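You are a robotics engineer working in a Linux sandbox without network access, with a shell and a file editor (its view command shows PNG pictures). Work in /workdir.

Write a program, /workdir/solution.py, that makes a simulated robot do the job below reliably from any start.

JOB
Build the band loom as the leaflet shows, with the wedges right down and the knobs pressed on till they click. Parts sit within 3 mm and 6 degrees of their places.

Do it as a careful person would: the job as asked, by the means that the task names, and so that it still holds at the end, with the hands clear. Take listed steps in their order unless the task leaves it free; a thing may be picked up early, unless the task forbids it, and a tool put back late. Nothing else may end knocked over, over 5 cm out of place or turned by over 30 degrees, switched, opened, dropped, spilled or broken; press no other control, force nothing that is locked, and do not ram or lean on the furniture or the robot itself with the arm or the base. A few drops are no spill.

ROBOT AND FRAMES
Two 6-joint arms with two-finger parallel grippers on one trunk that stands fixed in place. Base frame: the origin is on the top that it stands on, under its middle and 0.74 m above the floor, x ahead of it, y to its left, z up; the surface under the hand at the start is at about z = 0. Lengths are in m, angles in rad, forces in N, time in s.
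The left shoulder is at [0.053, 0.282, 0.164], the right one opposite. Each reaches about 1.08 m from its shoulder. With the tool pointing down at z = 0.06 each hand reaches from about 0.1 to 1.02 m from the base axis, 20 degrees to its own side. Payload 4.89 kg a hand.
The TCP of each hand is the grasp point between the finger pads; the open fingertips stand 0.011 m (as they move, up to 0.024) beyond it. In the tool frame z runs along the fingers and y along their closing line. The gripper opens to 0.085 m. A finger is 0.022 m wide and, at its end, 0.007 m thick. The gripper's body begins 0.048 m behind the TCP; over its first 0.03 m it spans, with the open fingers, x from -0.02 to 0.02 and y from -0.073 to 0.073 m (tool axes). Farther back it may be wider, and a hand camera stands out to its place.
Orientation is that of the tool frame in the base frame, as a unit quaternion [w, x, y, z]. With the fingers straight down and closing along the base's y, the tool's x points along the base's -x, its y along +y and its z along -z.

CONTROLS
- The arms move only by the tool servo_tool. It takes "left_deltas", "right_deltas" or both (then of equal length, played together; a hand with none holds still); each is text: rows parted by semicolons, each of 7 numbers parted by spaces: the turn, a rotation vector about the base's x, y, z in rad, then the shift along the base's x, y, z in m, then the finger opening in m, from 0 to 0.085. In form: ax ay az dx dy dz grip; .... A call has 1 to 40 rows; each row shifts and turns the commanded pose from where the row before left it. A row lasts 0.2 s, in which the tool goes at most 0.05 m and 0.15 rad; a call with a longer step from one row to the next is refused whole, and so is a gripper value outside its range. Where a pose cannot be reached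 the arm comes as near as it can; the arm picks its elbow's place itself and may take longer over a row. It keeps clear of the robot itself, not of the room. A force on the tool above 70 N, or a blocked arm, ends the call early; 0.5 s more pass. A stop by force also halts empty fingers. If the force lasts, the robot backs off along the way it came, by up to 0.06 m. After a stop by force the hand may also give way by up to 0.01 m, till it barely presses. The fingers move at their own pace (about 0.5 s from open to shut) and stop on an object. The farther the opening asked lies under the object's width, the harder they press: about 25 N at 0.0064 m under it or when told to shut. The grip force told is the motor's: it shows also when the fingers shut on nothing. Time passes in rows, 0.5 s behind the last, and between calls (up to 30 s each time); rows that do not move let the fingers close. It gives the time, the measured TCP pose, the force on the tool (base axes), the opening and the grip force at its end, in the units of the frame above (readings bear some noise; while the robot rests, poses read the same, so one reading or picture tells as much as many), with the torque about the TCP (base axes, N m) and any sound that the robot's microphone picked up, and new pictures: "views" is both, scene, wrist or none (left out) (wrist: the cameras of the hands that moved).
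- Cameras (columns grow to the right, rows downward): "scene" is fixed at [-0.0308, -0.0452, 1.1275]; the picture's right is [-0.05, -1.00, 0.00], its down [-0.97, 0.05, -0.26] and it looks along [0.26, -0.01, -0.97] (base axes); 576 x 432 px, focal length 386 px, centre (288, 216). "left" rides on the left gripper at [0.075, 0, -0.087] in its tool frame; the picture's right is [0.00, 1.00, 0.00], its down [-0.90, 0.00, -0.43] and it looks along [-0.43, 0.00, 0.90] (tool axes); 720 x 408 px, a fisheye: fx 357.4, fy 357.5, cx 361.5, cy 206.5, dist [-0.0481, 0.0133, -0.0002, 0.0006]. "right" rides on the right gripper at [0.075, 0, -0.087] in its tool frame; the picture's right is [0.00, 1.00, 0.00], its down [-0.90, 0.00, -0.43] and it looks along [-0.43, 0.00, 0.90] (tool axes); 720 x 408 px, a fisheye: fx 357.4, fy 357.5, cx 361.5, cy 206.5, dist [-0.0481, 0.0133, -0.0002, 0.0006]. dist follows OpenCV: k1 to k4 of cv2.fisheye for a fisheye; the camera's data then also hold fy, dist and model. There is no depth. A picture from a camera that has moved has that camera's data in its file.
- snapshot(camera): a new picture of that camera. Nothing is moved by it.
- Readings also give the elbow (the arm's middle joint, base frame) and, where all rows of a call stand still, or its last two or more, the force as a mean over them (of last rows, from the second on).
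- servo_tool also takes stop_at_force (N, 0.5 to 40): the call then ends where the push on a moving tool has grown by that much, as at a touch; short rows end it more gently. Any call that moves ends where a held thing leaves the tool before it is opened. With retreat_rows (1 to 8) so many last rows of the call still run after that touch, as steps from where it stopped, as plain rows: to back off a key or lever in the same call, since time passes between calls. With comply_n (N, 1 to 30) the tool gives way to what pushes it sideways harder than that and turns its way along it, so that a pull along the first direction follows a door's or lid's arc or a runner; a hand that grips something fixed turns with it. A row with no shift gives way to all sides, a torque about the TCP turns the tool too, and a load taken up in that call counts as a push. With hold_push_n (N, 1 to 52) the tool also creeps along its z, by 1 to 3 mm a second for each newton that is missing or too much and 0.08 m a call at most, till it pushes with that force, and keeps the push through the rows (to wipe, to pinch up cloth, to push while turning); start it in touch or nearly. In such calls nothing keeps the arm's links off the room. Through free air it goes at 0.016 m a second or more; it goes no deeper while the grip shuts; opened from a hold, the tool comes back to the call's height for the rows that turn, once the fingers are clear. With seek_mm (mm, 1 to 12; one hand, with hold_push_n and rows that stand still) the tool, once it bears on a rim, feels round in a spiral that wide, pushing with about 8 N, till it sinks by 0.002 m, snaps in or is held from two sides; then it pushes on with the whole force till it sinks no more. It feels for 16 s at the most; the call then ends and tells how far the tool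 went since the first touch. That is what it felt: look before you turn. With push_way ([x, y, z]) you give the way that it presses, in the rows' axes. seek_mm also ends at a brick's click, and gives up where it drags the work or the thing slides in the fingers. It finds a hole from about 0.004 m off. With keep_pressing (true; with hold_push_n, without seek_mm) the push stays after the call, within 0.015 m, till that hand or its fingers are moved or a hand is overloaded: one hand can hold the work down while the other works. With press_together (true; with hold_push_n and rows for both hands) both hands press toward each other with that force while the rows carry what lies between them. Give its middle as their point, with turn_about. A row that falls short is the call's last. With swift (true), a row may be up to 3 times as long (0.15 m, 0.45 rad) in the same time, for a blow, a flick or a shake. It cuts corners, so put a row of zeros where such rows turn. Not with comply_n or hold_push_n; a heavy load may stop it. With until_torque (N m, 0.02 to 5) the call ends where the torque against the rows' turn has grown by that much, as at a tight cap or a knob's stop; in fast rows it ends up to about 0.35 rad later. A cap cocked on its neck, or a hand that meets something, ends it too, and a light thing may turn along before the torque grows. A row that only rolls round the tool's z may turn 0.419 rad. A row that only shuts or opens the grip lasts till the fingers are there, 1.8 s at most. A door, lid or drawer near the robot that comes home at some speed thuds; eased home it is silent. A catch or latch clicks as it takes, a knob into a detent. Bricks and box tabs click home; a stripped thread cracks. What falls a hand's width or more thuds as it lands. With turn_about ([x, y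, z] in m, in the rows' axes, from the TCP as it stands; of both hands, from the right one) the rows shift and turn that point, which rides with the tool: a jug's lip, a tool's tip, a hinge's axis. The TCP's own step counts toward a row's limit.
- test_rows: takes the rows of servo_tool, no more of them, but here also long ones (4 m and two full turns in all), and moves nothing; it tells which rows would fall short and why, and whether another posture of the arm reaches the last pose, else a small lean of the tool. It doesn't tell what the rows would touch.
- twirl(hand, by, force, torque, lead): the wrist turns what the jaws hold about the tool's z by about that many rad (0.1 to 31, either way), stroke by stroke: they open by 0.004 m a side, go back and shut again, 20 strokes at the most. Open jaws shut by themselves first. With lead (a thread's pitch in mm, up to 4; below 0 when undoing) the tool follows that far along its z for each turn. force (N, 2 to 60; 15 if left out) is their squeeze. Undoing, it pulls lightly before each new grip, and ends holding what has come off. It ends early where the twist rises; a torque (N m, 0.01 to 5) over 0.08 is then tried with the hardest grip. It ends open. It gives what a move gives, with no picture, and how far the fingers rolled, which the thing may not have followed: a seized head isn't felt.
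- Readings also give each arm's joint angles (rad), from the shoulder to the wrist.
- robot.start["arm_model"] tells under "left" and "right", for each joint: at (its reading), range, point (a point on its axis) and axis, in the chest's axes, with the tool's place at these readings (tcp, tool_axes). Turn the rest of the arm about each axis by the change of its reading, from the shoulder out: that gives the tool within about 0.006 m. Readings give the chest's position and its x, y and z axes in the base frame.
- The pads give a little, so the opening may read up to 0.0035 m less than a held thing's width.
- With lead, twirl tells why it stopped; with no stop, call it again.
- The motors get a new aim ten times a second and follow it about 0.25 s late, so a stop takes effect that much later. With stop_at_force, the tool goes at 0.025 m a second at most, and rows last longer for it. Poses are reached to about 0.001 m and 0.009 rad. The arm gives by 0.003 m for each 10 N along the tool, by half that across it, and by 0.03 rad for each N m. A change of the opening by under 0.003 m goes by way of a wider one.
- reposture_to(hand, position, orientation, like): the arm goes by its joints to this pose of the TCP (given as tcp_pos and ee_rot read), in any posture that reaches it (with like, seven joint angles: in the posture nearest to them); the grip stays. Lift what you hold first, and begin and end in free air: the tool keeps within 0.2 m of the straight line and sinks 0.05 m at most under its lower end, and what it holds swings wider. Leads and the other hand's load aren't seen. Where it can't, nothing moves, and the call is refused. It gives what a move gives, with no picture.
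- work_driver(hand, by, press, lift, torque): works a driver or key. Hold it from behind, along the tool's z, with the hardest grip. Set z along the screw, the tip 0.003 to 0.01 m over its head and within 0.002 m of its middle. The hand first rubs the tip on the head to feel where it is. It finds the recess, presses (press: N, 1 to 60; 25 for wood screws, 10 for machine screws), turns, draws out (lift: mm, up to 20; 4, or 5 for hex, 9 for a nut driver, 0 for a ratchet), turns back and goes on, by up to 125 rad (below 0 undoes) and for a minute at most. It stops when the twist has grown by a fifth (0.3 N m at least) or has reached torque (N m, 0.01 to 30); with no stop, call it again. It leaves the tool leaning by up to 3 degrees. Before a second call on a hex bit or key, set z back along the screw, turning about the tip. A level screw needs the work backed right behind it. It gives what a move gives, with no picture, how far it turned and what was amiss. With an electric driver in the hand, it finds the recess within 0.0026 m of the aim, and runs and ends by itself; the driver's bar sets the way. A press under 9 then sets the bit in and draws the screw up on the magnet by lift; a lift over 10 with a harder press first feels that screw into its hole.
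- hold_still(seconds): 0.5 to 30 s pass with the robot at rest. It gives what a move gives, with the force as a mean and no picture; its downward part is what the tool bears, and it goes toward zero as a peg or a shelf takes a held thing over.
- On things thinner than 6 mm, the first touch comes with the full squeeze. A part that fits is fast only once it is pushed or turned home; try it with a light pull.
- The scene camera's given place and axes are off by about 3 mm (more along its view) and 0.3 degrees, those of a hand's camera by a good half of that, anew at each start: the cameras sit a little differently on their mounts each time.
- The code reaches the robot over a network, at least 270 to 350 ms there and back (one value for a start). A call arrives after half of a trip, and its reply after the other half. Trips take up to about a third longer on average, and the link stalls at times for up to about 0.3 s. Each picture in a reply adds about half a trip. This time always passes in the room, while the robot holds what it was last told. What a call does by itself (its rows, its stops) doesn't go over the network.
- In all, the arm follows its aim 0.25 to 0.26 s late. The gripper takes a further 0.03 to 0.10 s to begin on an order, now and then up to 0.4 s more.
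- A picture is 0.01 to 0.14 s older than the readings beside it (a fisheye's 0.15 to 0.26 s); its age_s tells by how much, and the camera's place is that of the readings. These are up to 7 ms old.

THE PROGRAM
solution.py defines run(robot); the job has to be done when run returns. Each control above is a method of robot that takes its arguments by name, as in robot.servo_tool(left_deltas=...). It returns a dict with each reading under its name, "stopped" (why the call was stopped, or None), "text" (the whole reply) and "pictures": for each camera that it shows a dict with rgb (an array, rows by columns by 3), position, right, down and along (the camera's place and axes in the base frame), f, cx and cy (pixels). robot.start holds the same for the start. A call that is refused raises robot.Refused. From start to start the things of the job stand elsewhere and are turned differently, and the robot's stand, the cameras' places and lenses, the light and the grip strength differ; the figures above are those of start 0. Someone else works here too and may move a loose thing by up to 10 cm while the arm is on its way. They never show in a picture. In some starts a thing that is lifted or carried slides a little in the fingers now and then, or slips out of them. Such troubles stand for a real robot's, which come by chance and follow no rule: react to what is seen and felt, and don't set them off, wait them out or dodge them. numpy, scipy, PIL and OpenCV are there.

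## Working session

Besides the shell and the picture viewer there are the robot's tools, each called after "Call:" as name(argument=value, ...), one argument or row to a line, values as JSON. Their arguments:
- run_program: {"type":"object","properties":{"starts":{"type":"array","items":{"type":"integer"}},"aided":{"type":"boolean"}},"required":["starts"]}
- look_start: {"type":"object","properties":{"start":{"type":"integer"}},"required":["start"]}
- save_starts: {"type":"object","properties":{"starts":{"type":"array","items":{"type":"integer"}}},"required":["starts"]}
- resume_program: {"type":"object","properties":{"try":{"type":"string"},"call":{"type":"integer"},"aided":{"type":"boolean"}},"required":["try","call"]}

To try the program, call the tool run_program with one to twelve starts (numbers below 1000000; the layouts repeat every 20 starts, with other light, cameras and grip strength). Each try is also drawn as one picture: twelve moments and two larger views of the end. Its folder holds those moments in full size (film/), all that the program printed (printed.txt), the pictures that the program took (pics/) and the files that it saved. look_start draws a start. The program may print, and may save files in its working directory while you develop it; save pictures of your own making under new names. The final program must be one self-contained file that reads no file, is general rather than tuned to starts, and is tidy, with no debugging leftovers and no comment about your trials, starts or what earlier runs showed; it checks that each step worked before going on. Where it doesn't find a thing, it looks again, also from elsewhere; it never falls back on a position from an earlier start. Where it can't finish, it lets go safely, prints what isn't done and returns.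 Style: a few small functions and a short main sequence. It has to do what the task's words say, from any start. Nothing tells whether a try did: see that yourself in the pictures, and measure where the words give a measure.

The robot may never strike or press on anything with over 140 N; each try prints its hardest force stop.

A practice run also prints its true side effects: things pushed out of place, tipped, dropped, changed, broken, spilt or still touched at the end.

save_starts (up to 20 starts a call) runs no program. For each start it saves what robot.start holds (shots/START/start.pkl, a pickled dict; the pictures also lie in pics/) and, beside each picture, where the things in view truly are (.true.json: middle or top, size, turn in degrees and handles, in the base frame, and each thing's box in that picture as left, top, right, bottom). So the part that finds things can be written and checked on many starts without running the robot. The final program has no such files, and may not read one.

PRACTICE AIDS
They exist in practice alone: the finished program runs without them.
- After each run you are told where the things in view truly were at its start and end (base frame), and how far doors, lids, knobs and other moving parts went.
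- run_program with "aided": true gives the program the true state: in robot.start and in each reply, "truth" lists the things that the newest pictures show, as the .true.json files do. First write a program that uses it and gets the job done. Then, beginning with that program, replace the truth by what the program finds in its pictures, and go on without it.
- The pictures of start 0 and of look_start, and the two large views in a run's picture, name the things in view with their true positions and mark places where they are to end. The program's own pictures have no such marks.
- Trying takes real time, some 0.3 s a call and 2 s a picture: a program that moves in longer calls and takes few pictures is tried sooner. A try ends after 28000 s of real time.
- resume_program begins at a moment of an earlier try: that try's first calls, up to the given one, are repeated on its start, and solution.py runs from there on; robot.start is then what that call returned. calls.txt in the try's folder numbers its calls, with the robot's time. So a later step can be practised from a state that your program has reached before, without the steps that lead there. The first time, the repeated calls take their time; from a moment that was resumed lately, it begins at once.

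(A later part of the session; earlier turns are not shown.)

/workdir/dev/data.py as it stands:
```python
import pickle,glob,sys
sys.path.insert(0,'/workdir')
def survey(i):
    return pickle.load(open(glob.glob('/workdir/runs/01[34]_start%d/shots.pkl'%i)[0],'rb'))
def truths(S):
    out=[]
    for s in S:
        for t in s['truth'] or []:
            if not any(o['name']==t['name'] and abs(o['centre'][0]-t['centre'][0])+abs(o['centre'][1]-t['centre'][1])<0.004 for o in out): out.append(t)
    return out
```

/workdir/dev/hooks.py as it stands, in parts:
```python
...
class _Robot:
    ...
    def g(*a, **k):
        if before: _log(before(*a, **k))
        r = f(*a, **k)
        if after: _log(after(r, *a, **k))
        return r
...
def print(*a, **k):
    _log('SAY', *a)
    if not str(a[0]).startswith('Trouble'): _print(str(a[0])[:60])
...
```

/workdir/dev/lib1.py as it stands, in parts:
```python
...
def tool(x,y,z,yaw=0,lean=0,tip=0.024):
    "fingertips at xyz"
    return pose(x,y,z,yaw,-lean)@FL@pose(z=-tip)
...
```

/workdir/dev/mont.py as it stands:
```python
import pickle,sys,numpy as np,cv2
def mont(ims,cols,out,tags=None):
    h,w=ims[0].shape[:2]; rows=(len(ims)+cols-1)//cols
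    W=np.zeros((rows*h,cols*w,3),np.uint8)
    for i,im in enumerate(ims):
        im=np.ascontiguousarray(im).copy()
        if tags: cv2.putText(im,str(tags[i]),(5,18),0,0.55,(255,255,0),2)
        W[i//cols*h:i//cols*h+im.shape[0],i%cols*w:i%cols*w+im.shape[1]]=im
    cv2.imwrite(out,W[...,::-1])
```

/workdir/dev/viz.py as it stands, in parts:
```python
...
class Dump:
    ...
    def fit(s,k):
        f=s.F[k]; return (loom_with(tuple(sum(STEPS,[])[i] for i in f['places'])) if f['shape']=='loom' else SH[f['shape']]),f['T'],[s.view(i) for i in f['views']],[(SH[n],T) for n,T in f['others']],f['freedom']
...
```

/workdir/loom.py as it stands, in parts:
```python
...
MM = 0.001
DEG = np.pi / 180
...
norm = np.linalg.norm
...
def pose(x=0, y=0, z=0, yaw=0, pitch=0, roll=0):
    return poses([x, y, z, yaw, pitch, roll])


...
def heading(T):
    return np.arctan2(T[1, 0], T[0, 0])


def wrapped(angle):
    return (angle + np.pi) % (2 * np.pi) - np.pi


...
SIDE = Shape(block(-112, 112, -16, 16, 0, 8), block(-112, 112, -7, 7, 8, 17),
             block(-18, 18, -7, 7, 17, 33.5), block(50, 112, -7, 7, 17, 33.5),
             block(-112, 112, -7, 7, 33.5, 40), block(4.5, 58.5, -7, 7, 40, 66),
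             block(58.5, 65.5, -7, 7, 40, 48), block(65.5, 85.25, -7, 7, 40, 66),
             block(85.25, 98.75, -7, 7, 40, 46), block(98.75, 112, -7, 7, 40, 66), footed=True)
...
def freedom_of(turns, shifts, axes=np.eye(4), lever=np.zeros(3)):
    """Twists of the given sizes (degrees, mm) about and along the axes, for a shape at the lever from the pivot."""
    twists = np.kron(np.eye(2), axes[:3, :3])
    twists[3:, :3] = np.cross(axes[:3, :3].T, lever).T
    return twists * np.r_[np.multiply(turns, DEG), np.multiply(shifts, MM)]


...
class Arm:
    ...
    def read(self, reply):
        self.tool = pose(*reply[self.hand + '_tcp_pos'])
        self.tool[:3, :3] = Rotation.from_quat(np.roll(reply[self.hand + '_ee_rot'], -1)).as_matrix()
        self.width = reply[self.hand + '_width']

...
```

View /workdir/a.png

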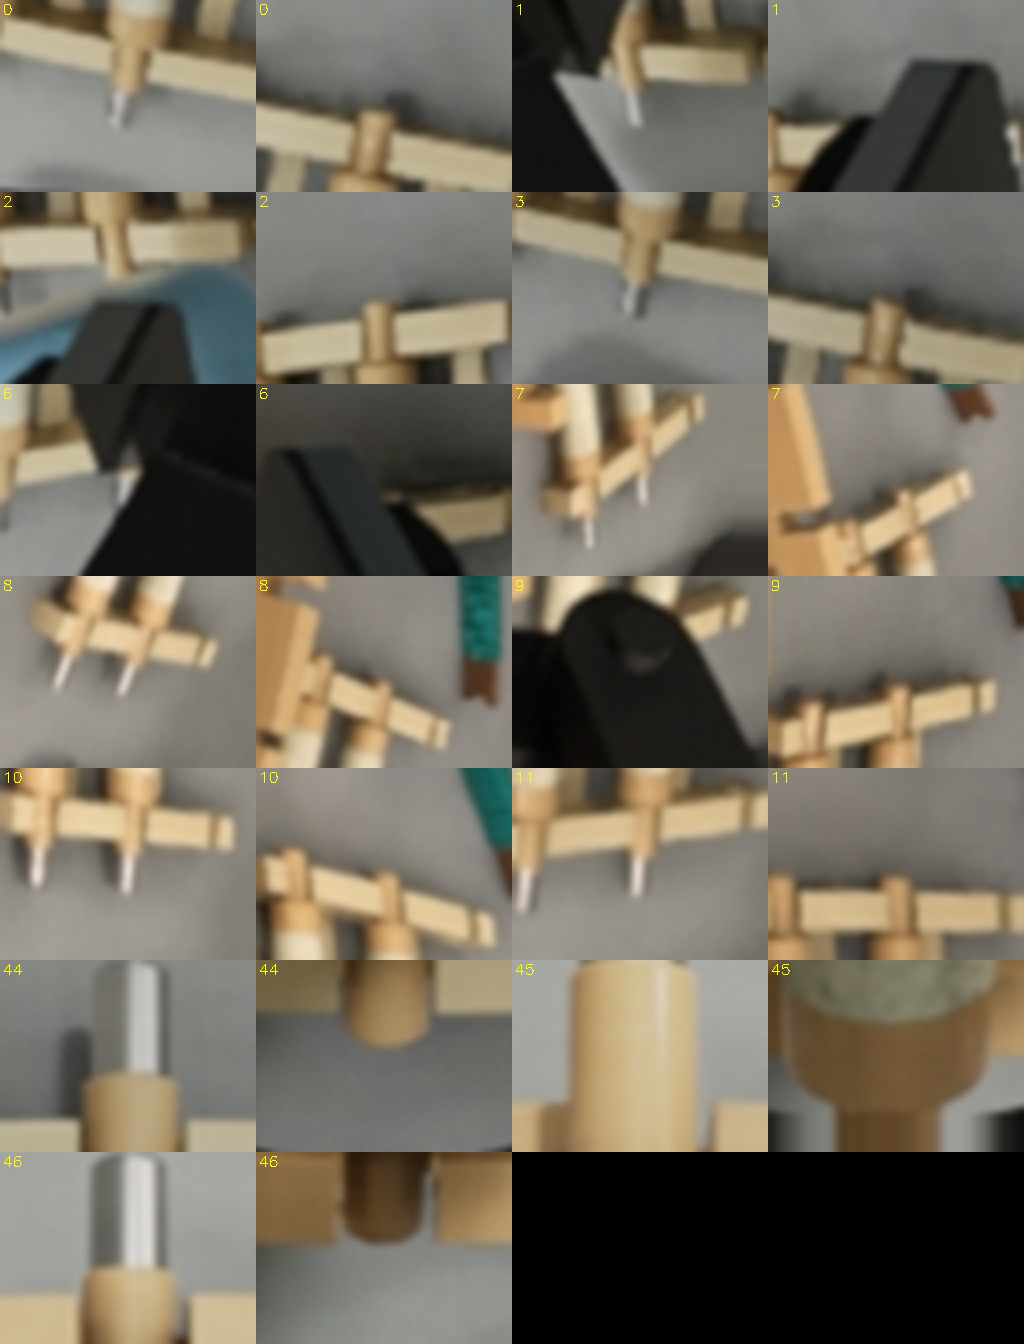

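```bash
cd /workdir; sed -n '/^\[6[0-9]\]/,/^\[119\]/p' runs/030_start140/log.txt | cut -c1-130 | grep -v "grip\|bring"; echo; sed -n '/^\[5[0-9]\]/,/^\[12[0-9]\]/p' runs/030_start149/log.txt | cut -c1-130| grep -v "grip\|bring"; echo;  sed -n '/^\[10[0-9]\]/,/^\[13[0-9]\]/p' runs/030_start142/log.txt | cut -c1-130| grep -v "grip\|bring"
```

```text
[61]       ! stopped in row 6 (right hand): the force on the tool changed []
[61]     push 14 left 6.0 f -0.1 0.0 0.2
[62]     push 14 left -0.6 f -0.1 0.3 -1.6
[63]     fit#11 catche loom v22 q0.39 n400 d -3.6 0.4 0.0 / 0.0 0.0 0.2 err 1 9 0
[63]     catches False
[65]     fit#12 hand side v23 q0.63 n108 d 0.3 -0.6 0.4 / -0.3 0.1 0.1 err -0 -1 0
[65]     fit#13 loom_f loom v23 q0.32 n408 d 0.3 0.1 -0.0 / 0.0 0.0 0.1 err 1 9 0
[67]       ! stopped in row 6 (right hand): the force on the tool changed []
[67]     push 14 left 6.1 f -1.0 0.1 -0.8
[68]     push 14 left -1.2 f 0.2 0.7 -2.2
[69]     fit#14 catche loom v24 q0.33 n409 d 2.0 -0.4 0.0 / 0.0 0.0 -0.2 err 2 10 0
[69]     catches False
[71]     fit#15 loom_f loom v25 q0.31 n416 d -2.0 0.0 0.0 / 0.0 0.0 0.1 err 2 12 0
[73]       ! stopped in row 6 (right hand): the force on the tool changed []
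[73]     push 14 left 6.3 f 0.5 0.3 0.0
[74]       ! stopped in row 8 (right hand): the force on the tool changed []
[74]     push 14 left 3.8 f 0.1 0.4 -1.0
[75]     fit#16 catche loom v26 q0.30 n397 d 2.2 0.9 0.0 / 0.0 0.0 0.5 err 2 13 0
[75]     catches False
[77]     fit#17 hand side v27 q0.62 n109 d 0.3 -0.6 0.1 / 0.0 0.3 0.2 err -1 -1 -0
[77]     fit#18 loom_f loom v27 q0.31 n417 d 1.3 -0.2 0.0 / 0.0 0.0 -0.2 err 1 11 0
[79]       ! stopped in row 6 (right hand): the force on the tool changed []
[79]     push 14 left 6.2 f 1.0 -0.7 0.4
[80]     push 14 left 0.9 f 0.0 0.2 -1.8
[81]     fit#19 catche loom v28 q0.23 n395 d -5.2 -0.2 0.0 / 0.0 0.0 -0.5 err 4 22 0
[81]     catches False
[83]     fit#20 loom_f loom v29 q0.27 n402 d -1.8 -0.3 0.0 / 0.0 0.0 -0.6 err 4 20 0
[83] SAY Trouble: the loom is not where it was.
[83]   set down at 334 -230 0
[85]       ! stopped in row 16 (right hand): the force on the tool change []
[85]     push 32 left 3.5 f -0.4 0.4 -1.0
[95]     fit#21 locate beam v33,32,30,31 q0.54 n656 d 0.4 -0.2 0.0 / 0.0 0.0 -0.2 err -1 -1 1
[95]     fit#22 locate beam v32,33,31,30 q0.53 n837 d 0.4 0.3 0.0 / 0.0 0.0 -0.3 err -1 -0 1
[95]     fit#23 locate beam cradle v33,32,30,31 q0.57 n667 d -0.3 -0.3 0.0 / 0.0 0.0 -0.0 err -1 10 -0
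[95]   search side q0.61 n1873 at 334 -232 0 err -1 -1 -0
[95]   seat side False -8.1 26.7 0.0 / 2.1
[95] site 2 -10 5
[95] ASIDE side
[95] PICK side left at 295 103 0 lean 0 cost 1.2 t=282 cpu=152
[98]     fit#24 take side v34 q0.67 n226 d 0.1 0.1 0.0 / 0.0 0.0 0.0 err -1 -1 0
[100]     push 40 left 1.5 f 0.8 1.0 -0.1
[101]   set down at 461 158 0
[103]       ! stopped in row 17 (left hand): the force on the tool changed []
[103]     push 32 left 4.2 f -0.1 -0.5 -0.1
[105] PICK base left at 284 4 0 lean 0 cost 0.0 t=343 cpu=154
[107]     fit#25 take loom v35 q0.26 n266 d 3.9 0.2 0.0 / 0.0 0.0 0.8 err 1 10 0
[107] SAY Trouble: the base is not where it was.
[118]   search loom q0.64 n2140 at 282 -10 0 err -0 -0 0
[118] site 0 0 0
[118] PICK side left at 461 158 0 lean 0 cost 1.2 t=381 cpu=193
[120]     fit#26 take side v40 q0.69 n237 d 1.7 1.2 0.0 / 0.0 0.0 0.0 err 0 0 0
[122]     push 40 left -1.3 f -0.4 0.3 0.3
[124]   insert -73 0 0
[125]     fit#27 loom_f loom v41 q0.64 n461 d 0.1 0.1 0.0 / 0.0 0.0 0.0 err -0 -1 0
[127]       ! stopped in row 6 (left hand): the force on the tool changed  []
[127]     push 14 left 5.3 f 0.3 0.2 -1.0
[128]     push 14 left -0.6 f 0.2 -1.0 -0.3
[129]     fit#28 catche loom v42 q0.67 n407 d -7.1 -0.2 0.0 / 0.0 0.0 0.1 err -0 -0 0
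[129]     catches True
[130]     push 29 left -0.3 f -0.1 1.0 0.9
[133]     fit#29 mount loom v43 q0.62 n448 d 3.2 -1.3 0.0 / 0.0 0.0 0.0 err -0 -1 0
[133]     fit#30 sits side v43 q0.68 n182 d -0.4 -0.4 0.6 / -0.2 0.1 -0.1 err -1 -0 1
[133]   seat side True -0.4 -0.4 0.6 / 0.2
[133] PICK side right at 334 -232 0 lean 0 cost 0.9 t=446 cpu=195
[136]     fit#31 take side v44 q0.69 n250 d 0.1 -0.0 0.0 / 0.0 0.0 -0.0 err -1 -1 -0
[138]     push 40 left 0.3 f 0.1 -0.2 0.5
[140]   insert 73 0 0
[141]     fit#32 loom_f loom v45 q0.61 n463 d -0.5 -0.5 0.0 / 0.0 0.0 0.0 err -1 -1 0
[143]       ! stopped in row 7 (right hand): the force on the tool changed []
[143]     push 14 left 6.5 f -0.2 0.2 -0.8
[144]     push 14 left 0.4 f -0.3 -1.4 1.5
[145]     fit#33 catche loom v46 q0.63 n399 d 6.6 0.2 0.0 / 0.0 0.0 -0.1 err -0 -0 0
[145]     catches True
[146]     push 31 left 1.6 f -0.8 -0.3 0.5
[149]     fit#34 mount loom v47 q0.64 n584 d -1.1 -1.0 0.0 / 0.0 0.0 -0.3 err -1 -0 0
[149]     fit#35 sits side v47 q0.64 n187 d -0.0 0.4 0.4 / -0.1 0.1 0.1 err -1 -1 0
[149]   seat side True -0.0 0.4 0.4 / 0.2
[149] PICK wedge left at 307 199 6 lean 0 cost 1.7 t=480 cpu=201
[152]     fit#36 take wedge v48 q0.73 n48 d 0.2 0.0 0.0 / 0.1 0.1 -2.9 err -1 -1 -0
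[154]     push 40 left 1.2 f -0.6 -1.0 -0.2
[156]   insert -84 -34 10
[157]     fit#37 loom_f loom v49 q0.62 n691 d 0.3 0.6 0.0 / 0.0 0.0 0.2 err -1 -0 0
[159]     push 28 left 2.6 f -0.2 0.9 1.8
[162]     fit#38 mount loom v50 q0.60 n888 d 0.8 -0.1 0.0 / 0.0 0.0 0.2 err -1 -0 0
[162]     fit#39 sits wedge v50 q0.66 n47 d -0.2 0.9 -0.0 / -0.1 -0.0 -0.1 err 1 -1 -0
[162]   seat wedge True -0.2 0.9 -0.0 / 0.1
[162] PICK wedge left at 258 194 6 lean 0 cost 2.3 t=512 cpu=205
[164]     fit#40 take wedge v51 q0.59 n57 d 0.5 -0.5 -0.0 / 0.0 0.1 -7.8 err -0 -1 -0
[166]     push 40 left 1.2 f 0.1 0.5 0.5
[168]   insert -84 34 10
[169]     fit#41 loom_f loom v52 q0.62 n736 d -0.2 -0.1 0.0 / 0.0 0.0 0.1 err -1 -0 0
[171]       ! stopped in row 15 (left hand): the force on the tool changed []
[171]     push 29 left 4.1 f -0.1 1.0 1.5
[174]     fit#42 mount loom v53 q0.66 n817 d -0.0 -0.3 0.0 / 0.0 0.0 -0.1 err -1 -1 0
[174]     fit#43 sits wedge v53 q0.48 n46 d 0.0 -0.1 0.1 / -0.1 0.0 0.1 err 0 -0 0
[174]   seat wedge True 0.0 -0.1 0.1 / 0.2
[174] PICK wedge left at 207 187 6 lean 0 cost 2.9 t=538 cpu=208
[176]     fit#44 take wedge v54 q0.66 n42 d -0.2 -0.4 -0.0 / -0.2 -0.2 -0.3 err -1 -1 -0
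[178]     push 40 left 0.8 f -1.0 -0.1 0.9
[180]   insert 84 -34 10
[181]     fit#45 loom_f loom v55 q0.61 n799 d -0.1 0.0 0.0 / 0.0 0.0 0.0 err -1 -1 0
[183]       ! stopped in row 15 (left hand): the force on the tool changed []
[183]     push 29 left 3.5 f -0.4 0.0 1.2
[186]     fit#46 mount loom v56 q0.61 n905 d -0.0 -0.1 0.0 / 0.0 0.0 -0.0 err -1 -1 0
[186]     fit#47 sits wedge v56 q0.60 n45 d 0.2 -0.0 -0.0 / 0.1 -0.0 -0.0 err -1 -1 -0
[186]   seat wedge True 0.2 -0.0 -0.0 / 0.1
[186] PICK wedge left at 157 182 6 lean 0 cost 3.3 t=570 cpu=210
[188]     fit#48 take wedge v57 q0.61 n42 d 0.1 -0.6 -0.0 / 0.1 -0.0 -2.0 err -2 -1 -0
[190]     push 40 left 2.2 f 0.4 -0.4 0.3
[192]   insert 84 34 10
[193]     fit#49 loom_f loom v58 q0.57 n678 d -0.2 0.2 0.0 / 0.0 0.0 -0.0 err -1 -1 0
[195]       ! stopped in row 15 (left hand): the force on the tool changed []
[195]     push 28 left 3.2 f 0.0 -0.7 1.3
[198]     fit#50 mount loom v59 q0.60 n839 d 0.3 0.3 0.0 / 0.0 0.0 0.1 err -1 -0 0
[198]     fit#51 sits wedge v59 q0.69 n38 d 0.4 0.2 -0.0 / 0.1 0.1 0.0 err -2 -1 -0
[198]   seat wedge True 0.4 0.2 -0.0 / 0.1
[198] PICK beam right at 325 -287 20 lean 20 cost 4.1 t=599 cpu=213
[202]     fit#52 take beam v60 q0.56 n172 d -0.6 -0.1 0.0 / 0.0 0.0 0.2 err 0 -0 1
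[204]     push 40 left 0.9 f -0.5 -0.4 -0.5
[206]   insert 0 92 52
[207]     fit#53 loom_f loom v61 q0.60 n650 d 0.3 -1.2 0.0 / 0.0 0.0 0.2 err -2 -0 0
[207]     fit#54 notch side v61 q0.61 n51 d 0.3 0.4 -0.0 / 0.0 0.0 -0.1 err -2 -0 0
[207]     fit#55 notch side v61 q0.66 n252 d 0.0 0.0 0.0 / 0.0 0.0 0.0 err -1 -1 0
[209]       ! stopped in row 15 (right hand): the force on the tool change []
[209]     push 29 left 3.3 f 0.8 0.1 0.8
[212]     fit#56 mount loom v62 q0.63 n741 d 0.2 -0.1 -0.0 / 0.0 0.0 0.0 err -2 -0 0
[212]     fit#57 sits beam v62 q0.67 n190 d -0.9 -0.3 -0.7 / -0.0 -0.4 -0.0 err -1 0 -1
[212]   seat beam True -0.9 -0.3 -0.7 / 0.4
[212] PICK beam right at 326 -342 20 lean 19 cost 4.1 t=637 cpu=215
[214]     fit#58 take beam v63 q0.53 n187 d -0.9 -0.6 0.0 / 0.0 0.0 -0.0 err 0 0 1
[216]     push 40 left 0.6 f 0.2 0.0 -0.6
[218]   insert 0 -92 52
[219]     fit#59 loom_f loom v64 q0.63 n555 d -0.4 0.8 0.0 / 0.0 0.0 -0.0 err -1 -0 0
[219]     fit#60 notch side v64 q0.53 n32 d -0.1 0.0 0.0 / 0.0 0.0 0.0 err -1 -1 0
[219]     fit#61 notch side v64 q0.66 n236 d -0.5 0.1 0.0 / 0.0 0.0 -0.0 err -1 -0 0
[221]       ! stopped in row 15 (right hand): the force on the tool change []
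[221]     push 28 left 3.0 f 0.1 0.9 0.1
[224]     fit#62 mount loom v65 q0.62 n677 d 0.1 -0.4 0.0 / 0.0 0.0 -0.1 err -2 -0 0
[224]     fit#63 sits beam v65 q0.65 n185 d 0.8 -0.7 -0.8 / 0.0 -0.3 -0.2 err -1 1 -1
[224]   seat beam True 0.8 -0.7 -0.8 / 0.4
[224] PICK knob right at 463 -138 8 lean 45 cost 9.1 t=667 cpu=218
[226]     fit#64 take knob v66 q0.40 n98 d -0.0 0.7 0.5 / -0.0 0.0 -0.0 err -1 -0 0
[228]     push 40 left 1.9 f -0.6 0.8 -0.1
[230]   insert 93 92 52
[231]     fit#65 hand knob v67 q0.49 n89 d -1.4 0.5 0.5 / 0.1 -1.4 0.1 err 0 -0 1
[231]     fit#66 loom_f loom v67 q0.56 n508 d -1.9 -2.0 0.0 / 0.0 0.0 0.6 err -3 2 0
[231]     fit#67 notch side v67 q0.03 n2 d 0.0 -0.0 0.0 / 0.0 0.0 0.0 err -3 2 0
[231]     fit#68 notch side v67 q0.65 n266 d -0.4 0.1 0.0 / 0.0 0.0 -0.1 err -1 2 0
[233]     push 9 left 0.3 f 0.1 0.3 0.4
[234]     fit#69 catche loom v68 q0.49 n551 d 4.8 0.3 0.0 / 0.0 0.0 -0.0 err -3 1 0
[234]     catches True
[235]     push 13 left 0.9 f 1.7 -2.1 -0.6
[238]     fit#70 mount loom v69 q0.52 n900 d -0.5 0.4 0.0 / 0.0 0.0 -0.4 err -1 0 0
[238]     fit#71 sits knob v69 q0.50 n109 d 0.1 -0.8 0.3 / 0.0 0.1 0.0 err -1 -1 1
[238]   seat knob True 0.1 -0.8 0.3 / 0.1
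[238] CLICK
[240]     push 50 left 1.7 f -0.6 0.8 0.1
[241]       ! None ['heard: snap']
[245]     fit#72 click_ loom v70 q0.42 n545 d 5.3 0.4 -0.0 / 0.0 0.0 0.0 err -1 -1 0
[245] ASIDE knob
[245] PICK knob left at 441 6 8 lean 44 cost 8.1 t=715 cpu=230
[248]     fit#73 take knob v71 q0.59 n98 d 0.0 0.2 0.1 / -0.0 0.0 -0.0 err -0 -1 0
[250]     push 40 left 0.0 f 0.6 0.0 -0.1
[251]   set down at 431 203 19
[253]       ! stopped in row 16 (left hand): the force on the tool changed []
[253]     push 30 left 4.2 f 0.3 1.1 1.1
[255] PICK knob left at 431 203 19 lean 0 cost 5.2 t=753 cpu=232
[257]     fit#74 take knob v72 q0.55 n120 d 0.5 3.0 0.0 / 0.0 0.0 0.2 err -1 -1 -1
[259]     push 40 left -0.7 f -0.1 -0.2 0.0
[261]   insert 93 -92 52
[262]     fit#75 hand knob v73 q0.56 n104 d -0.3 -0.1 1.4 / -0.1 0.4 -0.0 err -0 -1 0
[262]     fit#76 loom_f loom v73 q0.51 n380 d -0.3 1.4 0.0 / 0.0 0.0 -0.1 err 1 -1 0
[262]     fit#77 notch side v73 q0.00 n0 d 0.0 0.0 0.0 / 0.0 0.0 0.0 err 1 -2 -0
[262]     fit#78 notch side v73 q0.58 n194 d -0.3 -0.1 0.0 / 0.0 0.0 0.0 err -0 -1 -0
[264]     push 9 left -0.4 f 0.5 0.8 -1.4
[265]     fit#79 catche loom v74 q0.53 n455 d 4.8 -0.2 0.0 / 0.0 0.0 -0.0 err 0 -1 0
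[265]     catches True
[266]     push 12 left -0.1 f 0.9 -0.7 0.3
[269]     fit#80 mount loom v75 q0.57 n533 d -0.3 -0.0 0.0 / 0.0 0.0 -0.0 err 0 -1 0
[269]     fit#81 sits knob v75 q0.59 n76 d -0.3 0.4 -0.3 / -0.0 -0.0 -0.2 err -1 -0 1
[269]   seat knob True -0.3 0.4 -0.3 / 0.2
[269] CLICK
[271]     push 50 left 0.9 f 0.4 -0.2 0.3
[272]       ! None ['heard: snap']
[276]     fit#82 click_ loom v76 q0.50 n799 d 3.5 -0.5 0.0 / 0.0 0.0 0.0 err -1 -1 0
[276] PICK heddle left at 224 260 8 lean 0 cost 2.3 t=803 cpu=235
[278]     fit#83 take heddle v77 q0.69 n110 d 0.1 0.3 -0.0 / 0.0 0.0 -0.1 err -1 -0 -0
[280]     push 40 left 0.8 f 0.0 0.0 0.4
[282]   insert 0 0 40
[283]     fit#84 loom_f loom v78 q0.46 n715 d -0.1 -0.0 0.0 / 0.0 0.0 -0.4 err -1 -0 0
[283]     fit#85 notch side v78 q0.62 n211 d -0.3 0.3 0.0 / 0.0 0.0 -0.4 err -0 -1 0
[283]     fit#86 notch side v78 q0.53 n186 d 0.6 -0.4 0.0 / 0.0 0.0 0.1 err -0 -0 -0
[285]       ! stopped in row 17 (left hand): the force on the tool changed []
[285]     push 34 left 2.8 f -0.3 0.0 0.4
[288]     fit#87 mount loom v79 q0.44 n697 d 0.2 -0.2 -0.0 / 0.0 0.0 -0.0 err -1 -1 0
[288]     fit#88 sits heddle v79 q0.66 n109 d -0.7 0.1 0.2 / -0.1 0.0 0.3 err -1 -1 0
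[288]   seat heddle True -0.7 0.1 0.2 / 0.3
[288] PICK shuttle right at 268 -506 0 lean 20 cost 7.5 t=835 cpu=238
[291]     fit#89 take shuttle v80 q0.71 n106 d -0.3 0.9 0.0 / 0.0 0.0 -0.2 err -1 -1 -1
[293]     push 40 left -0.3 f 0.7 -0.1 0.1
[296]   insert 0 -62 48
[297]     fit#90 loom_f loom v81 q0.61 n348 d 0.6 0.0 0.0 / 0.0 0.0 0.5 err -1 -1 0
[297]     fit#91 notch side v81 q0.38 n17 d -0.0 -0.1 0.0 / 0.0 0.0 -0.1 err -1 -2 -0
[297]     fit#92 notch side v81 q0.61 n192 d -0.1 0.0 0.0 / 0.0 0.0 -0.0 err -0 -1 -0
[299]       ! stopped in row 5 (right hand): the force on the tool changed []
[299]     push 26 left 20.5 f -0.2 0.9 -0.1
[300]     wiggle 0.0 -> z 47.8 f -0.7 -0.9 2.7
[301]       ! stopped in row 2 (right hand): the force on the tool changed []
[301]     push 3 left 2.9 f 0.5 0.2 0.3
[304]     fit#93 mount loom v82 q0.61 n468 d -0.2 -1.4 0.0 / 0.0 0.0 -0.4 err -1 -1 0
[304]     fit#94 sits shuttle v82 q0.71 n93 d 0.9 0.5 0.2 / 0.0 0.0 0.2 err -0 0 0
[304]   seat shuttle True 0.9 0.5 0.2 / 0.2
[304] INSPECT
[310]     fit#95 inspec loom v83,84,85 q0.55 n2167 d -0.3 0.0 -0.0 / 0.0 0.0 -0.2 err -1 -0 0
[310]     fit#96 sits knob v83,84,85 q0.71 n213 d 1.8 -0.1 0.3 / 0.0 -0.3 -0.3 err -1 -1 0
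[310]   seat knob True 1.8 -0.1 0.3 / 0.4
[310]     fit#97 sits knob v83,84,85 q0.66 n166 d -1.9 0.3 0.2 / -0.0 -0.3 0.2 err -2 -0 0
[310]   seat knob True -1.9 0.3 0.2 / 0.4
[310]     fit#98 sits shuttle v83,84,85 q0.50 n410 d 3.0 0.0 1.1 / 1.3 1.0 0.1 err -1 -1 1
[310]   seat shuttle True 3.0 0.0 1.1 / 1.7
[310]     fit#99 sits wedge v83,84,85 q0.68 n102 d 0.1 -0.3 0.5 / 0.2 0.4 -0.0 err -1 -1 1
[310]   seat wedge True 0.1 -0.3 0.5 / 0.5
[310]     fit#100 sits wedge v83,84,85 q0.62 n70 d 0.0 -0.1 0.5 / 0.0 0.1 0.1 err -1 -1 1
[310]   seat wedge True 0.0 -0.1 0.5 / 0.1
[310]     fit#101 sits wedge v83,84,85 q0.64 n79 d 0.6 0.2 0.3 / 0.1 0.2 -0.4 err -1 -1 0
[310]   seat wedge True 0.6 0.2 0.3 / 0.4
[310]     fit#102 sits wedge v83,84,85 q0.66 n88 d 0.0 0.3 0.7 / 0.1 -0.1 -0.4 err -1 -0 1
[310]   seat wedge True 0.0 0.3 0.7 / 0.4
[310]     fit#103 sits side v83,84,85 q0.69 n602 d -0.1 0.3 0.3 / -0.1 0.1 -0.3 err -1 -1 0
[310]   seat side True -0.1 0.3 0.3 / 0.4
[310]     fit#104 sits side v83,84,85 q0.71 n609 d 0.3 -0.6 0.3 / -0.4 -0.1 0.3 err -1 -1 0
[310]   seat side True 0.3 -0.6 0.3 / 0.6
[310]     fit#105 sits heddle v83,84,85 q0.55 n721 d -0.8 -0.1 0.5 / 0.1 0.2 0.1 err -1 -1 0
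[310]   seat heddle True -0.8 -0.1 0.5 / 0.2
[310]     fit#106 sits beam v83,84,85 q0.48 n319 d -2.6 -0.8 -1.0 / -0.0 0.7 -0.2 err -3 0 -1
[310]   seat beam True -2.6 -0.8 -1.0 / 0.7
[310]     fit#107 sits beam v83,84,85 q0.48 n403 d 1.2 0.4 -1.2 / -0.0 0.1 -0.2 err -1 0 -1
[310]   seat beam True 1.2 0.4 -1.2 / 0.2
[310] CENTRE knob 1.8
[310] PICK knob right at 349 -126 52 lean 0 cost 3.0 t=903 cpu=245
[313]     fit#108 take knob v86 q0.56 n88 d 1.7 -0.0 0.0 / 0.0 0.0 -0.2 err -1 -1 -0
[315]     push 40 left -0.2 f -0.3 -0.2 -0.2
[319] CENTRE knob -1.9
[319] PICK knob right at 168 -93 52 lean 0 cost 3.3 t=930 cpu=245
[321]     fit#109 take knob v87 q0.50 n76 d -1.8 0.6 0.0 / 0.0 0.0 0.0 err -2 -0 -0
[323]     push 40 left 1.7 f 0.4 1.5 0.0
[327] CENTRE shuttle 3.0
[327] PICK shuttle right at 215 -7 48 lean 0 cost 9.0 t=944 cpu=246
[329]     fit#110 take shuttle v88 q0.63 n151 d -2.1 0.3 0.0 / 0.0 0.0 -0.0 err -1 -0 -0
[331]     push 40 left 0.1 f 0.1 -0.7 0.9
[335] INSPECT
[341]     fit#111 inspec loom v89,90,91 q0.53 n2075 d -0.0 -0.6 0.0 / 0.0 0.0 -0.1 err -1 -0 0
[341]     fit#112 sits knob v89,90,91 q0.69 n212 d 0.6 -0.4 -0.2 / -0.0 -0.4 -0.6 err -1 -1 -0
[341]   seat knob True 0.6 -0.4 -0.2 / 0.7
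[341]     fit#113 sits knob v89,90,91 q0.59 n152 d 0.6 -0.7 0.1 / 0.0 0.0 0.4 err -1 -1 0
[341]   seat knob True 0.6 -0.7 0.1 / 0.4
[341]     fit#114 sits shuttle v89,90,91 q0.64 n283 d -0.6 -1.0 -0.3 / 1.4 0.1 -0.2 err -2 -0 -0
[341]   seat shuttle True -0.6 -1.0 -0.3 / 1.4
[341]     fit#115 sits wedge v89,90,91 q0.56 n102 d 0.6 -0.5 0.2 / 0.2 0.4 0.0 err -1 -1 0
[341]   seat wedge True 0.6 -0.5 0.2 / 0.4
[341]     fit#116 sits wedge v89,90,91 q0.76 n72 d 0.3 -0.6 -0.3 / 0.3 0.4 -0.1 err -1 -1 -0
[341]   seat wedge True 0.3 -0.6 -0.3 / 0.5
[341]     fit#117 sits wedge v89,90,91 q0.63 n95 d 0.9 0.2 -0.1 / -0.4 0.1 -0.1 err -1 -1 -0
[341]   seat wedge True 0.9 0.2 -0.1 / 0.4
[341]     fit#118 sits wedge v89,90,91 q0.58 n72 d 0.2 0.4 0.2 / -0.3 -0.2 -0.1 err -1 -0 0
[341]   seat wedge True 0.2 0.4 0.2 / 0.3
[341]     fit#119 sits side v89,90,91 q0.66 n612 d -0.2 0.6 0.0 / -0.0 0.1 -0.2 err -1 -0 0
[341]   seat side True -0.2 0.6 0.0 / 0.2
[341]     fit#120 sits side v89,90,91 q0.71 n553 d -0.4 -0.6 0.1 / 0.0 -0.0 0.4 err -1 -1 0
[341]   seat side True -0.4 -0.6 0.1 / 0.4
[341]     fit#121 sits heddle v89,90,91 q0.58 n749 d -0.8 -0.2 0.7 / 0.4 -0.0 -0.1 err -1 -1 1
[341]   seat heddle True -0.8 -0.2 0.7 / 0.4
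[341]     fit#122 sits beam v89,90,91 q0.49 n340 d -0.2 -2.5 -2.6 / -0.1 0.3 -0.7 err -3 1 -3
[341]   seat beam True -0.2 -2.5 -2.6 / 0.7
[341]     fit#123 sits beam v89,90,91 q0.59 n366 d -0.3 1.0 -1.8 / 0.0 -0.3 -0.4 err 0 0 -2
[341]   seat beam True -0.3 1.0 -1.8 / 0.5
[342] SAY The loom is built.
[342] END t=994 cpu=249

[52]     fit#8 drag loom v19 q0.63 n283 d 0.8 0.0 0.0 / 0.0 0.0 -0.1 err -1 -0 0
[52] PICK side left at 331 92 0 lean 0 cost 0.5 t=189 cpu=120
[54]     fit#9 take side v20 q0.61 n243 d -0.2 -0.4 0.0 / 0.0 0.0 -0.1 err -1 1 0
[56]     push 40 left 0.1 f 0.2 0.3 -0.7
[58]   insert 73 0 0
[59]     fit#10 loom_f loom v21 q0.63 n391 d 0.1 -0.1 0.0 / 0.0 0.0 0.0 err -1 -0 0
[61]       ! stopped in row 6 (left hand): the force on the tool changed  []
[61]     push 14 left 5.8 f 0.4 0.1 -0.3
[62]     push 14 left 0.7 f -0.2 -0.1 1.0
[63]     fit#11 catche loom v22 q0.59 n322 d 6.8 0.0 0.0 / 0.0 0.0 -0.0 err -1 -0 0
[63]     catches True
[64]       ! stopped in row 7 (left hand): the force on the tool changed  []
[64]     push 31 left 21.9 f -0.1 0.3 -1.3
[66]     fit#12 hand side v23 q0.66 n102 d -0.1 0.1 0.2 / -0.1 -0.2 -0.1 err -1 0 0
[66]     fit#13 loom_f loom v23 q0.60 n370 d -0.0 -0.1 0.0 / 0.0 0.0 -0.0 err -1 -0 0
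[68]       ! stopped in row 6 (left hand): the force on the tool changed  []
[68]     push 14 left 5.9 f 0.3 -0.4 -0.3
[69]     push 14 left 0.4 f -0.6 0.0 -1.2
[70]     fit#14 catche loom v24 q0.34 n356 d -3.4 0.0 0.0 / 0.0 0.0 0.1 err -1 -11 0
[70]     catches False
[72]     fit#15 loom_f loom v25 q0.28 n357 d 0.6 -0.0 0.0 / 0.0 0.0 0.1 err -1 -10 0
[72] SAY Trouble: the loom is not where it was.
[72]   set down at 331 92 0
[74]       ! stopped in row 16 (left hand): the force on the tool changed []
[74]     push 32 left 2.9 f 1.2 -0.6 -0.9
[84]     fit#16 locate loom v29,28,27,26 q0.61 n1702 d 7.9 0.4 0.0 / 0.0 0.0 0.4 err -1 0 0
[84]     fit#17 locate wedge v27,28,26,29 q0.65 n197 d 0.3 0.4 0.0 / -0.0 -0.2 -3.1 err -1 1 -0
[84]     fit#18 locate wedge v27,28,26,29 q0.63 n179 d 0.3 -0.4 -0.0 / 0.1 -0.3 3.1 err -1 0 -0
[84]     fit#19 locate wedge rack v28,27,26,29 q0.73 n476 d 0.3 -0.4 -0.0 / 0.0 0.0 0.0 err -1 0 0
[84]   search side q0.57 n1691 at 331 91 0 err -1 0 0
[84] site 0 0 0
[84] PICK side left at 331 91 0 lean 0 cost 0.5 t=261 cpu=166
[86]     fit#20 take side v30 q0.65 n243 d -0.1 -0.1 0.0 / 0.0 0.0 -0.0 err -1 0 0
[88]     push 40 left 0.7 f 0.2 -0.3 -0.3
[90]   insert 73 0 0
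[91]     fit#21 loom_f loom v31 q0.61 n402 d 0.1 -0.2 0.0 / 0.0 0.0 -0.0 err -1 0 0
[93]       ! stopped in row 6 (left hand): the force on the tool changed  []
[93]     push 14 left 5.8 f -0.3 -0.4 -1.7
[94]     push 14 left 0.0 f -0.2 -0.1 -0.3
[95]     fit#22 catche loom v32 q0.60 n322 d 6.7 0.4 0.0 / 0.0 0.0 0.2 err -1 0 0
[95]     catches True
[96]       ! stopped in row 9 (left hand): the force on the tool changed  []
[96]     push 31 left 17.7 f -0.7 0.7 -0.7
[98]     fit#23 hand side v33 q0.65 n102 d 0.0 0.2 0.2 / 0.2 -0.4 -0.1 err -1 0 0
[98]     fit#24 loom_f loom v33 q0.60 n362 d 0.0 0.0 0.0 / 0.0 0.0 0.2 err -0 0 0
[100]       ! stopped in row 6 (left hand): the force on the tool changed  []
[100]     push 14 left 6.2 f 0.2 0.0 -0.4
[101]       ! stopped in row 8 (left hand): the force on the tool changed  []
[101]     push 14 left 2.1 f -0.6 0.2 -0.8
[102]     fit#25 catche loom v34 q0.38 n360 d -2.4 -0.3 0.0 / 0.0 0.0 -0.2 err -1 -9 0
[102]     catches False
[104]     fit#26 loom_f loom v35 q0.29 n363 d -0.1 -0.1 -0.0 / 0.0 0.0 0.0 err -1 -9 0
[104] SAY Trouble: the loom is not where it was.
[104]   set down at 331 91 0
[106]       ! stopped in row 16 (left hand): the force on the tool changed []
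[106]     push 32 left 3.4 f 0.2 0.5 0.1
[116]     fit#27 locate loom v38,39,37,36 q0.62 n1625 d 5.9 1.0 0.0 / 0.0 0.0 0.6 err -1 -0 0
[116]     fit#28 locate wedge v38,37,39,36 q0.55 n179 d -0.1 -0.2 -0.0 / 0.2 -0.3 -0.4 err -1 1 -0
[116]     fit#29 locate wedge v37,38,36,39 q0.67 n190 d -0.2 -0.1 0.0 / 0.0 0.0 0.5 err -1 0 -0
[116]     fit#30 locate wedge rack v38,37,39,36 q0.73 n436 d -0.1 0.1 0.0 / 0.0 0.0 0.0 err -1 0 0
[116]   search side q0.61 n1596 at 331 92 0 err -1 1 0
[116] site 0 0 0
[116] PICK side left at 331 92 0 lean 0 cost 0.5 t=365 cpu=210
[119]     fit#31 take side v40 q0.60 n241 d 0.1 0.0 0.0 / 0.0 0.0 -0.0 err -1 1 0
[121]     push 40 left 0.4 f -0.5 0.6 0.2

[100]     fit#22 catche loom v31 q0.56 n467 d -0.3 -0.2 0.0 / 0.0 0.0 0.1 err 1 1 0
[100]     catches False
[102]     fit#23 hand side v32 q0.26 n117 d 0.2 0.3 -5.4 / 0.1 -2.5 -0.3 err -1 6 5
[102]     fit#24 loom_f loom v32 q0.56 n507 d 0.3 -0.0 -0.0 / 0.0 0.0 -0.0 err 1 1 0
[104]       ! stopped in row 3 (right hand): the force on the tool changed []
[104]     push 14 left 15.6 f 0.5 -0.4 3.3
[105]     push 14 left -1.1 f -1.8 -0.1 -0.8
[106]     fit#25 catche loom v33 q0.58 n466 d -2.7 -0.0 0.0 / 0.0 0.0 0.1 err 1 2 0
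[106]     catches False
[108]     fit#26 loom_f loom v34 q0.52 n497 d -0.0 0.3 0.0 / 0.0 0.0 -0.0 err 1 2 0
[110]       ! stopped in row 3 (right hand): the force on the tool changed []
[110]     push 14 left 13.7 f -1.1 0.6 1.2
[111]     push 14 left 0.4 f -2.6 0.4 0.7
[112]     fit#27 catche loom v35 q0.60 n465 d -1.5 -0.5 0.0 / 0.0 0.0 -0.1 err 1 1 0
[112]     catches False
[114]     fit#28 hand side v36 q0.40 n116 d 2.0 0.0 -4.5 / 0.0 -2.7 -0.2 err 0 5 6
[114]     fit#29 loom_f loom v36 q0.54 n502 d -0.2 0.0 0.0 / 0.0 0.0 -0.0 err 1 1 0
[116]       ! stopped in row 4 (right hand): the force on the tool changed []
[116]     push 14 left 10.5 f -0.7 0.4 -0.5
[117]       ! stopped in row 4 (right hand): the force on the tool changed []
[117]     push 14 left 10.3 f -0.5 -0.5 0.2
[118]     fit#30 catche loom v37 q0.59 n474 d 6.8 -0.2 -0.0 / 0.0 0.0 0.0 err 1 1 0
[118]     catches True
[119]       ! stopped in row 11 (right hand): the force on the tool change []
[119]     push 40 left 22.8 f 0.8 0.7 0.4
[121]     fit#31 loom_f loom v38 q0.29 n503 d -7.8 0.3 0.0 / 0.0 0.0 0.1 err -9 0 0
[121] SAY Trouble: the loom is not where it was.
[121]   set down at 226 -161 0
[123]       ! stopped in row 11 (right hand): the force on the tool change []
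[123]     push 31 left 13.2 f 0.0 0.2 -1.1
[124]     wiggle 0.0 -> z 9.9 f -0.2 0.6 3.5
[125]       ! stopped in row 3 (right hand): the force on the tool changed []
[125]     push 13 left 12.9 f 0.0 -0.7 1.8
[126]     wiggle 2.2 -> z 9.8 f 1.4 -0.3 4.4
[127]       ! stopped in row 3 (right hand): the force on the tool changed []
[127]     push 13 left 12.8 f -0.2 0.2 -0.7
[128]     wiggle -2.2 -> z 10.2 f -1.6 -0.5 4.1
[129]       ! stopped in row 2 (right hand): the force on the tool changed []
[129]     push 13 left 13.2 f 0.8 -0.3 -0.2
```

```bash
cd /workdir; cat > dev/t_side.py <<'E'
from viz import *
import re
def best(sh,T,V,O,fr):
    f=fit(sh,T,V,O,fr)
    if f.quality<0.5: f=max([f]+[fit(sh,T@pose(x*MM,y*MM),V,O,fr) for x in (-12,0,12) for y in (-12,0,12) if x or y],key=lambda f:f.quality)
    return f
R=[]
for d in sorted(sum([glob.glob('/workdir/runs/%03d_*'%int(r)) for r in sys.argv[1:]],[])):
    if not os.path.exists(d+'/dump.pkl'): continue
    D=Dump(d)
    for k,f in enumerate(D.F):
        if not f['who'].startswith('catche') or len(f['places'])>1: continue
        sh,T,V,O,fr=D.fit(k); tool=D.V[f['views'][0]]['tool']; B=best(sh,T,V,O,fr); B0=D.F[k-1]['result'][0]
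        j=min((j for j,(s,P) in enumerate(O) if s is SIDE),key=lambda j:norm(O[j][1][:2,3]-tool[:2,3])); S=O.pop(j)[1]
        O2=O+[(sh,B.pose)]
        F=[fit(SIDE,S@pose(dx*MM),V,O2,freedom_of([0.3,0.3,0.7],[3,0.4,0.3],S)) for dx in (0,5,-5)]
        lat=lambda p:(p-B.pose[:3,3])@B.pose[:3,1]*1000
        tb=[np.array(t['centre']) for t in V[0].truth if t['name']=='loom base']; ts=[np.array(t['centre']) for t in V[0].truth if t['name']=='loom side']
        tr=(min(ts,key=lambda p:norm(p[:2]-S[:2,3]))-tb[0])@B.pose[:3,1]*1000 if tb and ts else np.nan
        moved_=abs((B.pose-B0)[:3,3]@B0[:3,0])*1000; te=norm((tb[0]-B.pose[:3,3])[:2])*1000 if tb else np.nan
        yaw=(wrapped(heading(F[0].pose)-heading(B.pose))/DEG)%180-90
        r=[moved_,te,B.quality,lat(S[:3,3]),*[lat(f.pose[:3,3]) for f in F],tr,F[0].quality,yaw]; R.append(r)
        if moved_>3 or te>3 or np.ptp(r[4:7])>0.6: print(os.path.basename(d)[4:],k,' '.join('%.1f'%x for x in r))
R=np.array(R); ok=R[:,0]<3; print(len(R),ok.sum(),'believed-true',np.nanstd((R[:,3]-R[:,7])[ok]).round(2),'measured-true',np.nanmean((R[:,4]-R[:,7])[ok]).round(2),np.nanstd((R[:,4]-R[:,7])[ok]).round(2),'true sd',np.nanstd(R[ok,7]).round(2),'meas sd',R[ok,4].std().round(2))
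E
OMP_NUM_THREADS=1 timeout 570 python dev/t_side.py 28 29 30; echo "cols: moved, base err, q, believed lat, measured x3, true lat, q side, yaw"; grep -h -B1 "catches" runs/029_*/log.txt runs/030_*/log.txt | grep -c "catches True"; for d in runs/029_* runs/030_*; do awk '/insert /{k=$3} /catches False/{printf "%s ", k}' $d/log.txt; done
```

```text
start101 13 0.2 0.4 0.6 0.4 0.7 -4.4 0.8 0.1 0.6 -0.2
start104 20 0.0 0.7 0.6 -0.0 0.4 0.6 -4.5 -0.3 0.5 -0.2
start119 21 0.0 1.8 0.6 -1.3 1.0 -3.0 1.0 1.2 0.6 -0.1
start119 26 0.4 2.0 0.6 -1.3 0.9 -3.0 1.0 -0.3 0.6 0.1
start123 12 0.1 1.6 0.6 -1.0 -0.8 -7.9 -0.4 -0.9 0.5 0.2
start124 10 0.0 1.0 0.5 0.1 0.2 0.1 4.1 0.2 0.6 0.2
start130 15 0.1 1.1 0.7 -0.4 -0.7 -0.5 -5.4 -0.1 0.6 -0.1
start135 19 0.4 0.7 0.6 0.8 0.3 4.6 0.2 -0.1 0.6 0.1
start137 11 7.7 0.9 0.7 -0.9 -6.1 3.8 -6.2 -6.7 0.6 0.2
start137 14 8.1 0.7 0.7 0.8 -0.9 1.9 -8.0 -8.0 0.3 0.1
start137 29 0.1 1.1 0.7 0.1 0.0 -5.3 0.2 -0.1 0.6 0.1
start138 16 0.3 1.5 0.6 1.6 -0.2 6.8 -0.3 -1.0 0.6 -0.5
start139 16 0.2 2.3 0.4 -2.6 -0.4 -4.6 -0.3 0.6 0.5 0.0
start140 11 0.3 1.3 0.6 0.0 0.1 4.1 0.1 -0.0 0.6 -0.0
start140 14 5.0 0.6 0.7 -0.3 0.1 0.2 0.0 0.0 0.6 0.3
start140 16 8.4 0.8 0.6 -0.3 -0.2 -0.0 -0.3 -0.4 0.7 -0.6
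start140 19 11.4 1.4 0.6 -0.1 0.1 4.0 -5.4 0.2 0.6 0.6
start141 16 0.2 2.4 0.7 0.6 0.4 0.5 -4.8 0.3 0.6 -0.2
start142 17 8.6 2.0 0.6 -0.2 4.5 4.7 -4.2 5.0 0.6 -0.1
start142 20 8.5 1.9 0.6 -0.3 2.9 3.1 -5.4 2.3 0.6 -0.2
start142 22 7.3 1.7 0.6 0.6 5.4 5.5 -2.2 5.2 0.6 -0.2
start142 25 9.7 2.2 0.6 -1.8 2.5 2.7 -4.9 2.2 0.5 -0.1
start142 27 8.5 1.4 0.6 -0.8 4.2 4.8 -4.2 4.1 0.5 -0.2
start142 30 0.2 1.7 0.6 0.7 3.8 4.0 -3.7 4.1 0.5 -0.0
start145 11 1.2 1.9 0.6 2.0 -0.3 9.9 -0.5 -0.8 0.5 0.8
start146 15 0.4 3.0 0.5 -0.3 -0.6 -0.4 -4.9 -1.6 0.6 -0.0
start146 20 2.6 1.3 0.5 -0.8 0.7 -9.0 0.8 -0.1 0.4 0.9
start147 16 0.1 1.2 0.7 -0.0 1.1 1.2 -6.0 0.9 0.6 -0.2
start149 11 0.2 0.8 0.6 0.4 0.7 0.6 5.8 0.5 0.6 -0.2
start149 14 0.0 0.7 0.6 0.5 0.7 0.6 5.7 -0.2 0.6 -0.1
start149 25 0.0 1.1 0.6 -0.3 0.1 -4.0 0.2 -0.2 0.7 0.3
start149 43 0.3 1.7 0.4 1.7 1.6 1.7 -2.3 0.8 0.5 -0.4
start156 11 0.3 1.7 0.7 -1.1 -0.4 -0.3 -5.2 -0.0 0.7 0.2
77 67 believed-true 1.11 measured-true 0.04 0.51 true sd 0.79 meas sd 0.72
cols: moved, base err, q, believed lat, measured x3, true lat, q side, yaw
84
73 73 73 73 73 73 73 73 73 73 93 93 93 73 73 73 73 
```

```bash
cd /workdir; python - <<'E'
s=open('dev/t_side.py').read()
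s=s.replace("F=[fit(SIDE,S@pose(dx*MM),V,O2,freedom_of([0.3,0.3,0.7],[3,0.4,0.3],S)) for dx in (0,5,-5)]",
 "F=[fit(SIDE,S@pose(dx*MM),V,O2,freedom_of([0.3,0.3,0.7],[2,0.4,0.3],S)) for dx in (0,4,-4,8,-8)]; F=sorted(F,key=lambda f:-f.quality); F=[F[0]]+[next((g for g in F if norm((g.pose-F[0].pose)[:3,3])>0.002),F[0])]")
s=s.replace("*[lat(f.pose[:3,3]) for f in F],tr,F[0].quality,yaw]","*[lat(f.pose[:3,3]) for f in F],0,tr,F[0].quality*100,F[1].quality*100]")
s=s.replace("if moved_>3 or te>3 or np.ptp(r[4:7])>0.6:","if abs(r[4]-tr)>1.2 or abs(tr)>2 or r[8]-r[9]<6:")
open('dev/t_side.py','w').write(s)
E
OMP_NUM_THREADS=1 timeout 570 python dev/t_side.py 28 29 30
```

```text
start119 26 0.4 2.0 0.6 -1.3 1.0 -3.0 0.0 -0.3 58.0 44.9
start137 11 7.8 0.7 0.7 -0.9 -6.2 1.3 0.0 -6.7 64.7 32.1
start137 14 8.1 0.7 0.7 0.8 -8.0 -3.0 0.0 -8.0 62.3 34.6
start142 17 8.6 2.0 0.6 -0.2 4.9 -4.1 0.0 5.0 62.6 38.9
start142 20 8.5 1.9 0.6 -0.3 2.9 -5.3 0.0 2.3 57.5 33.4
start142 22 7.3 1.7 0.6 0.6 5.3 -2.2 0.0 5.2 59.5 32.8
start142 25 9.7 2.2 0.6 -1.8 2.6 -1.1 0.0 2.1 50.1 35.4
start142 27 8.5 1.4 0.6 -0.8 5.0 -4.3 0.0 4.1 53.6 32.1
start142 30 0.2 1.7 0.6 0.7 4.1 -5.0 0.0 4.1 49.5 34.4
start146 12 0.3 2.5 0.5 -0.2 0.2 4.5 0.0 0.5 38.0 34.3
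start146 15 0.4 3.0 0.5 -0.3 -0.4 -7.9 0.0 -1.6 58.6 37.9
start146 20 2.9 1.1 0.5 -0.9 0.6 -3.2 0.0 -0.2 44.2 39.1
77 67 believed-true 1.1 measured-true 0.04 0.54 true sd 0.79 meas sd 0.76
```

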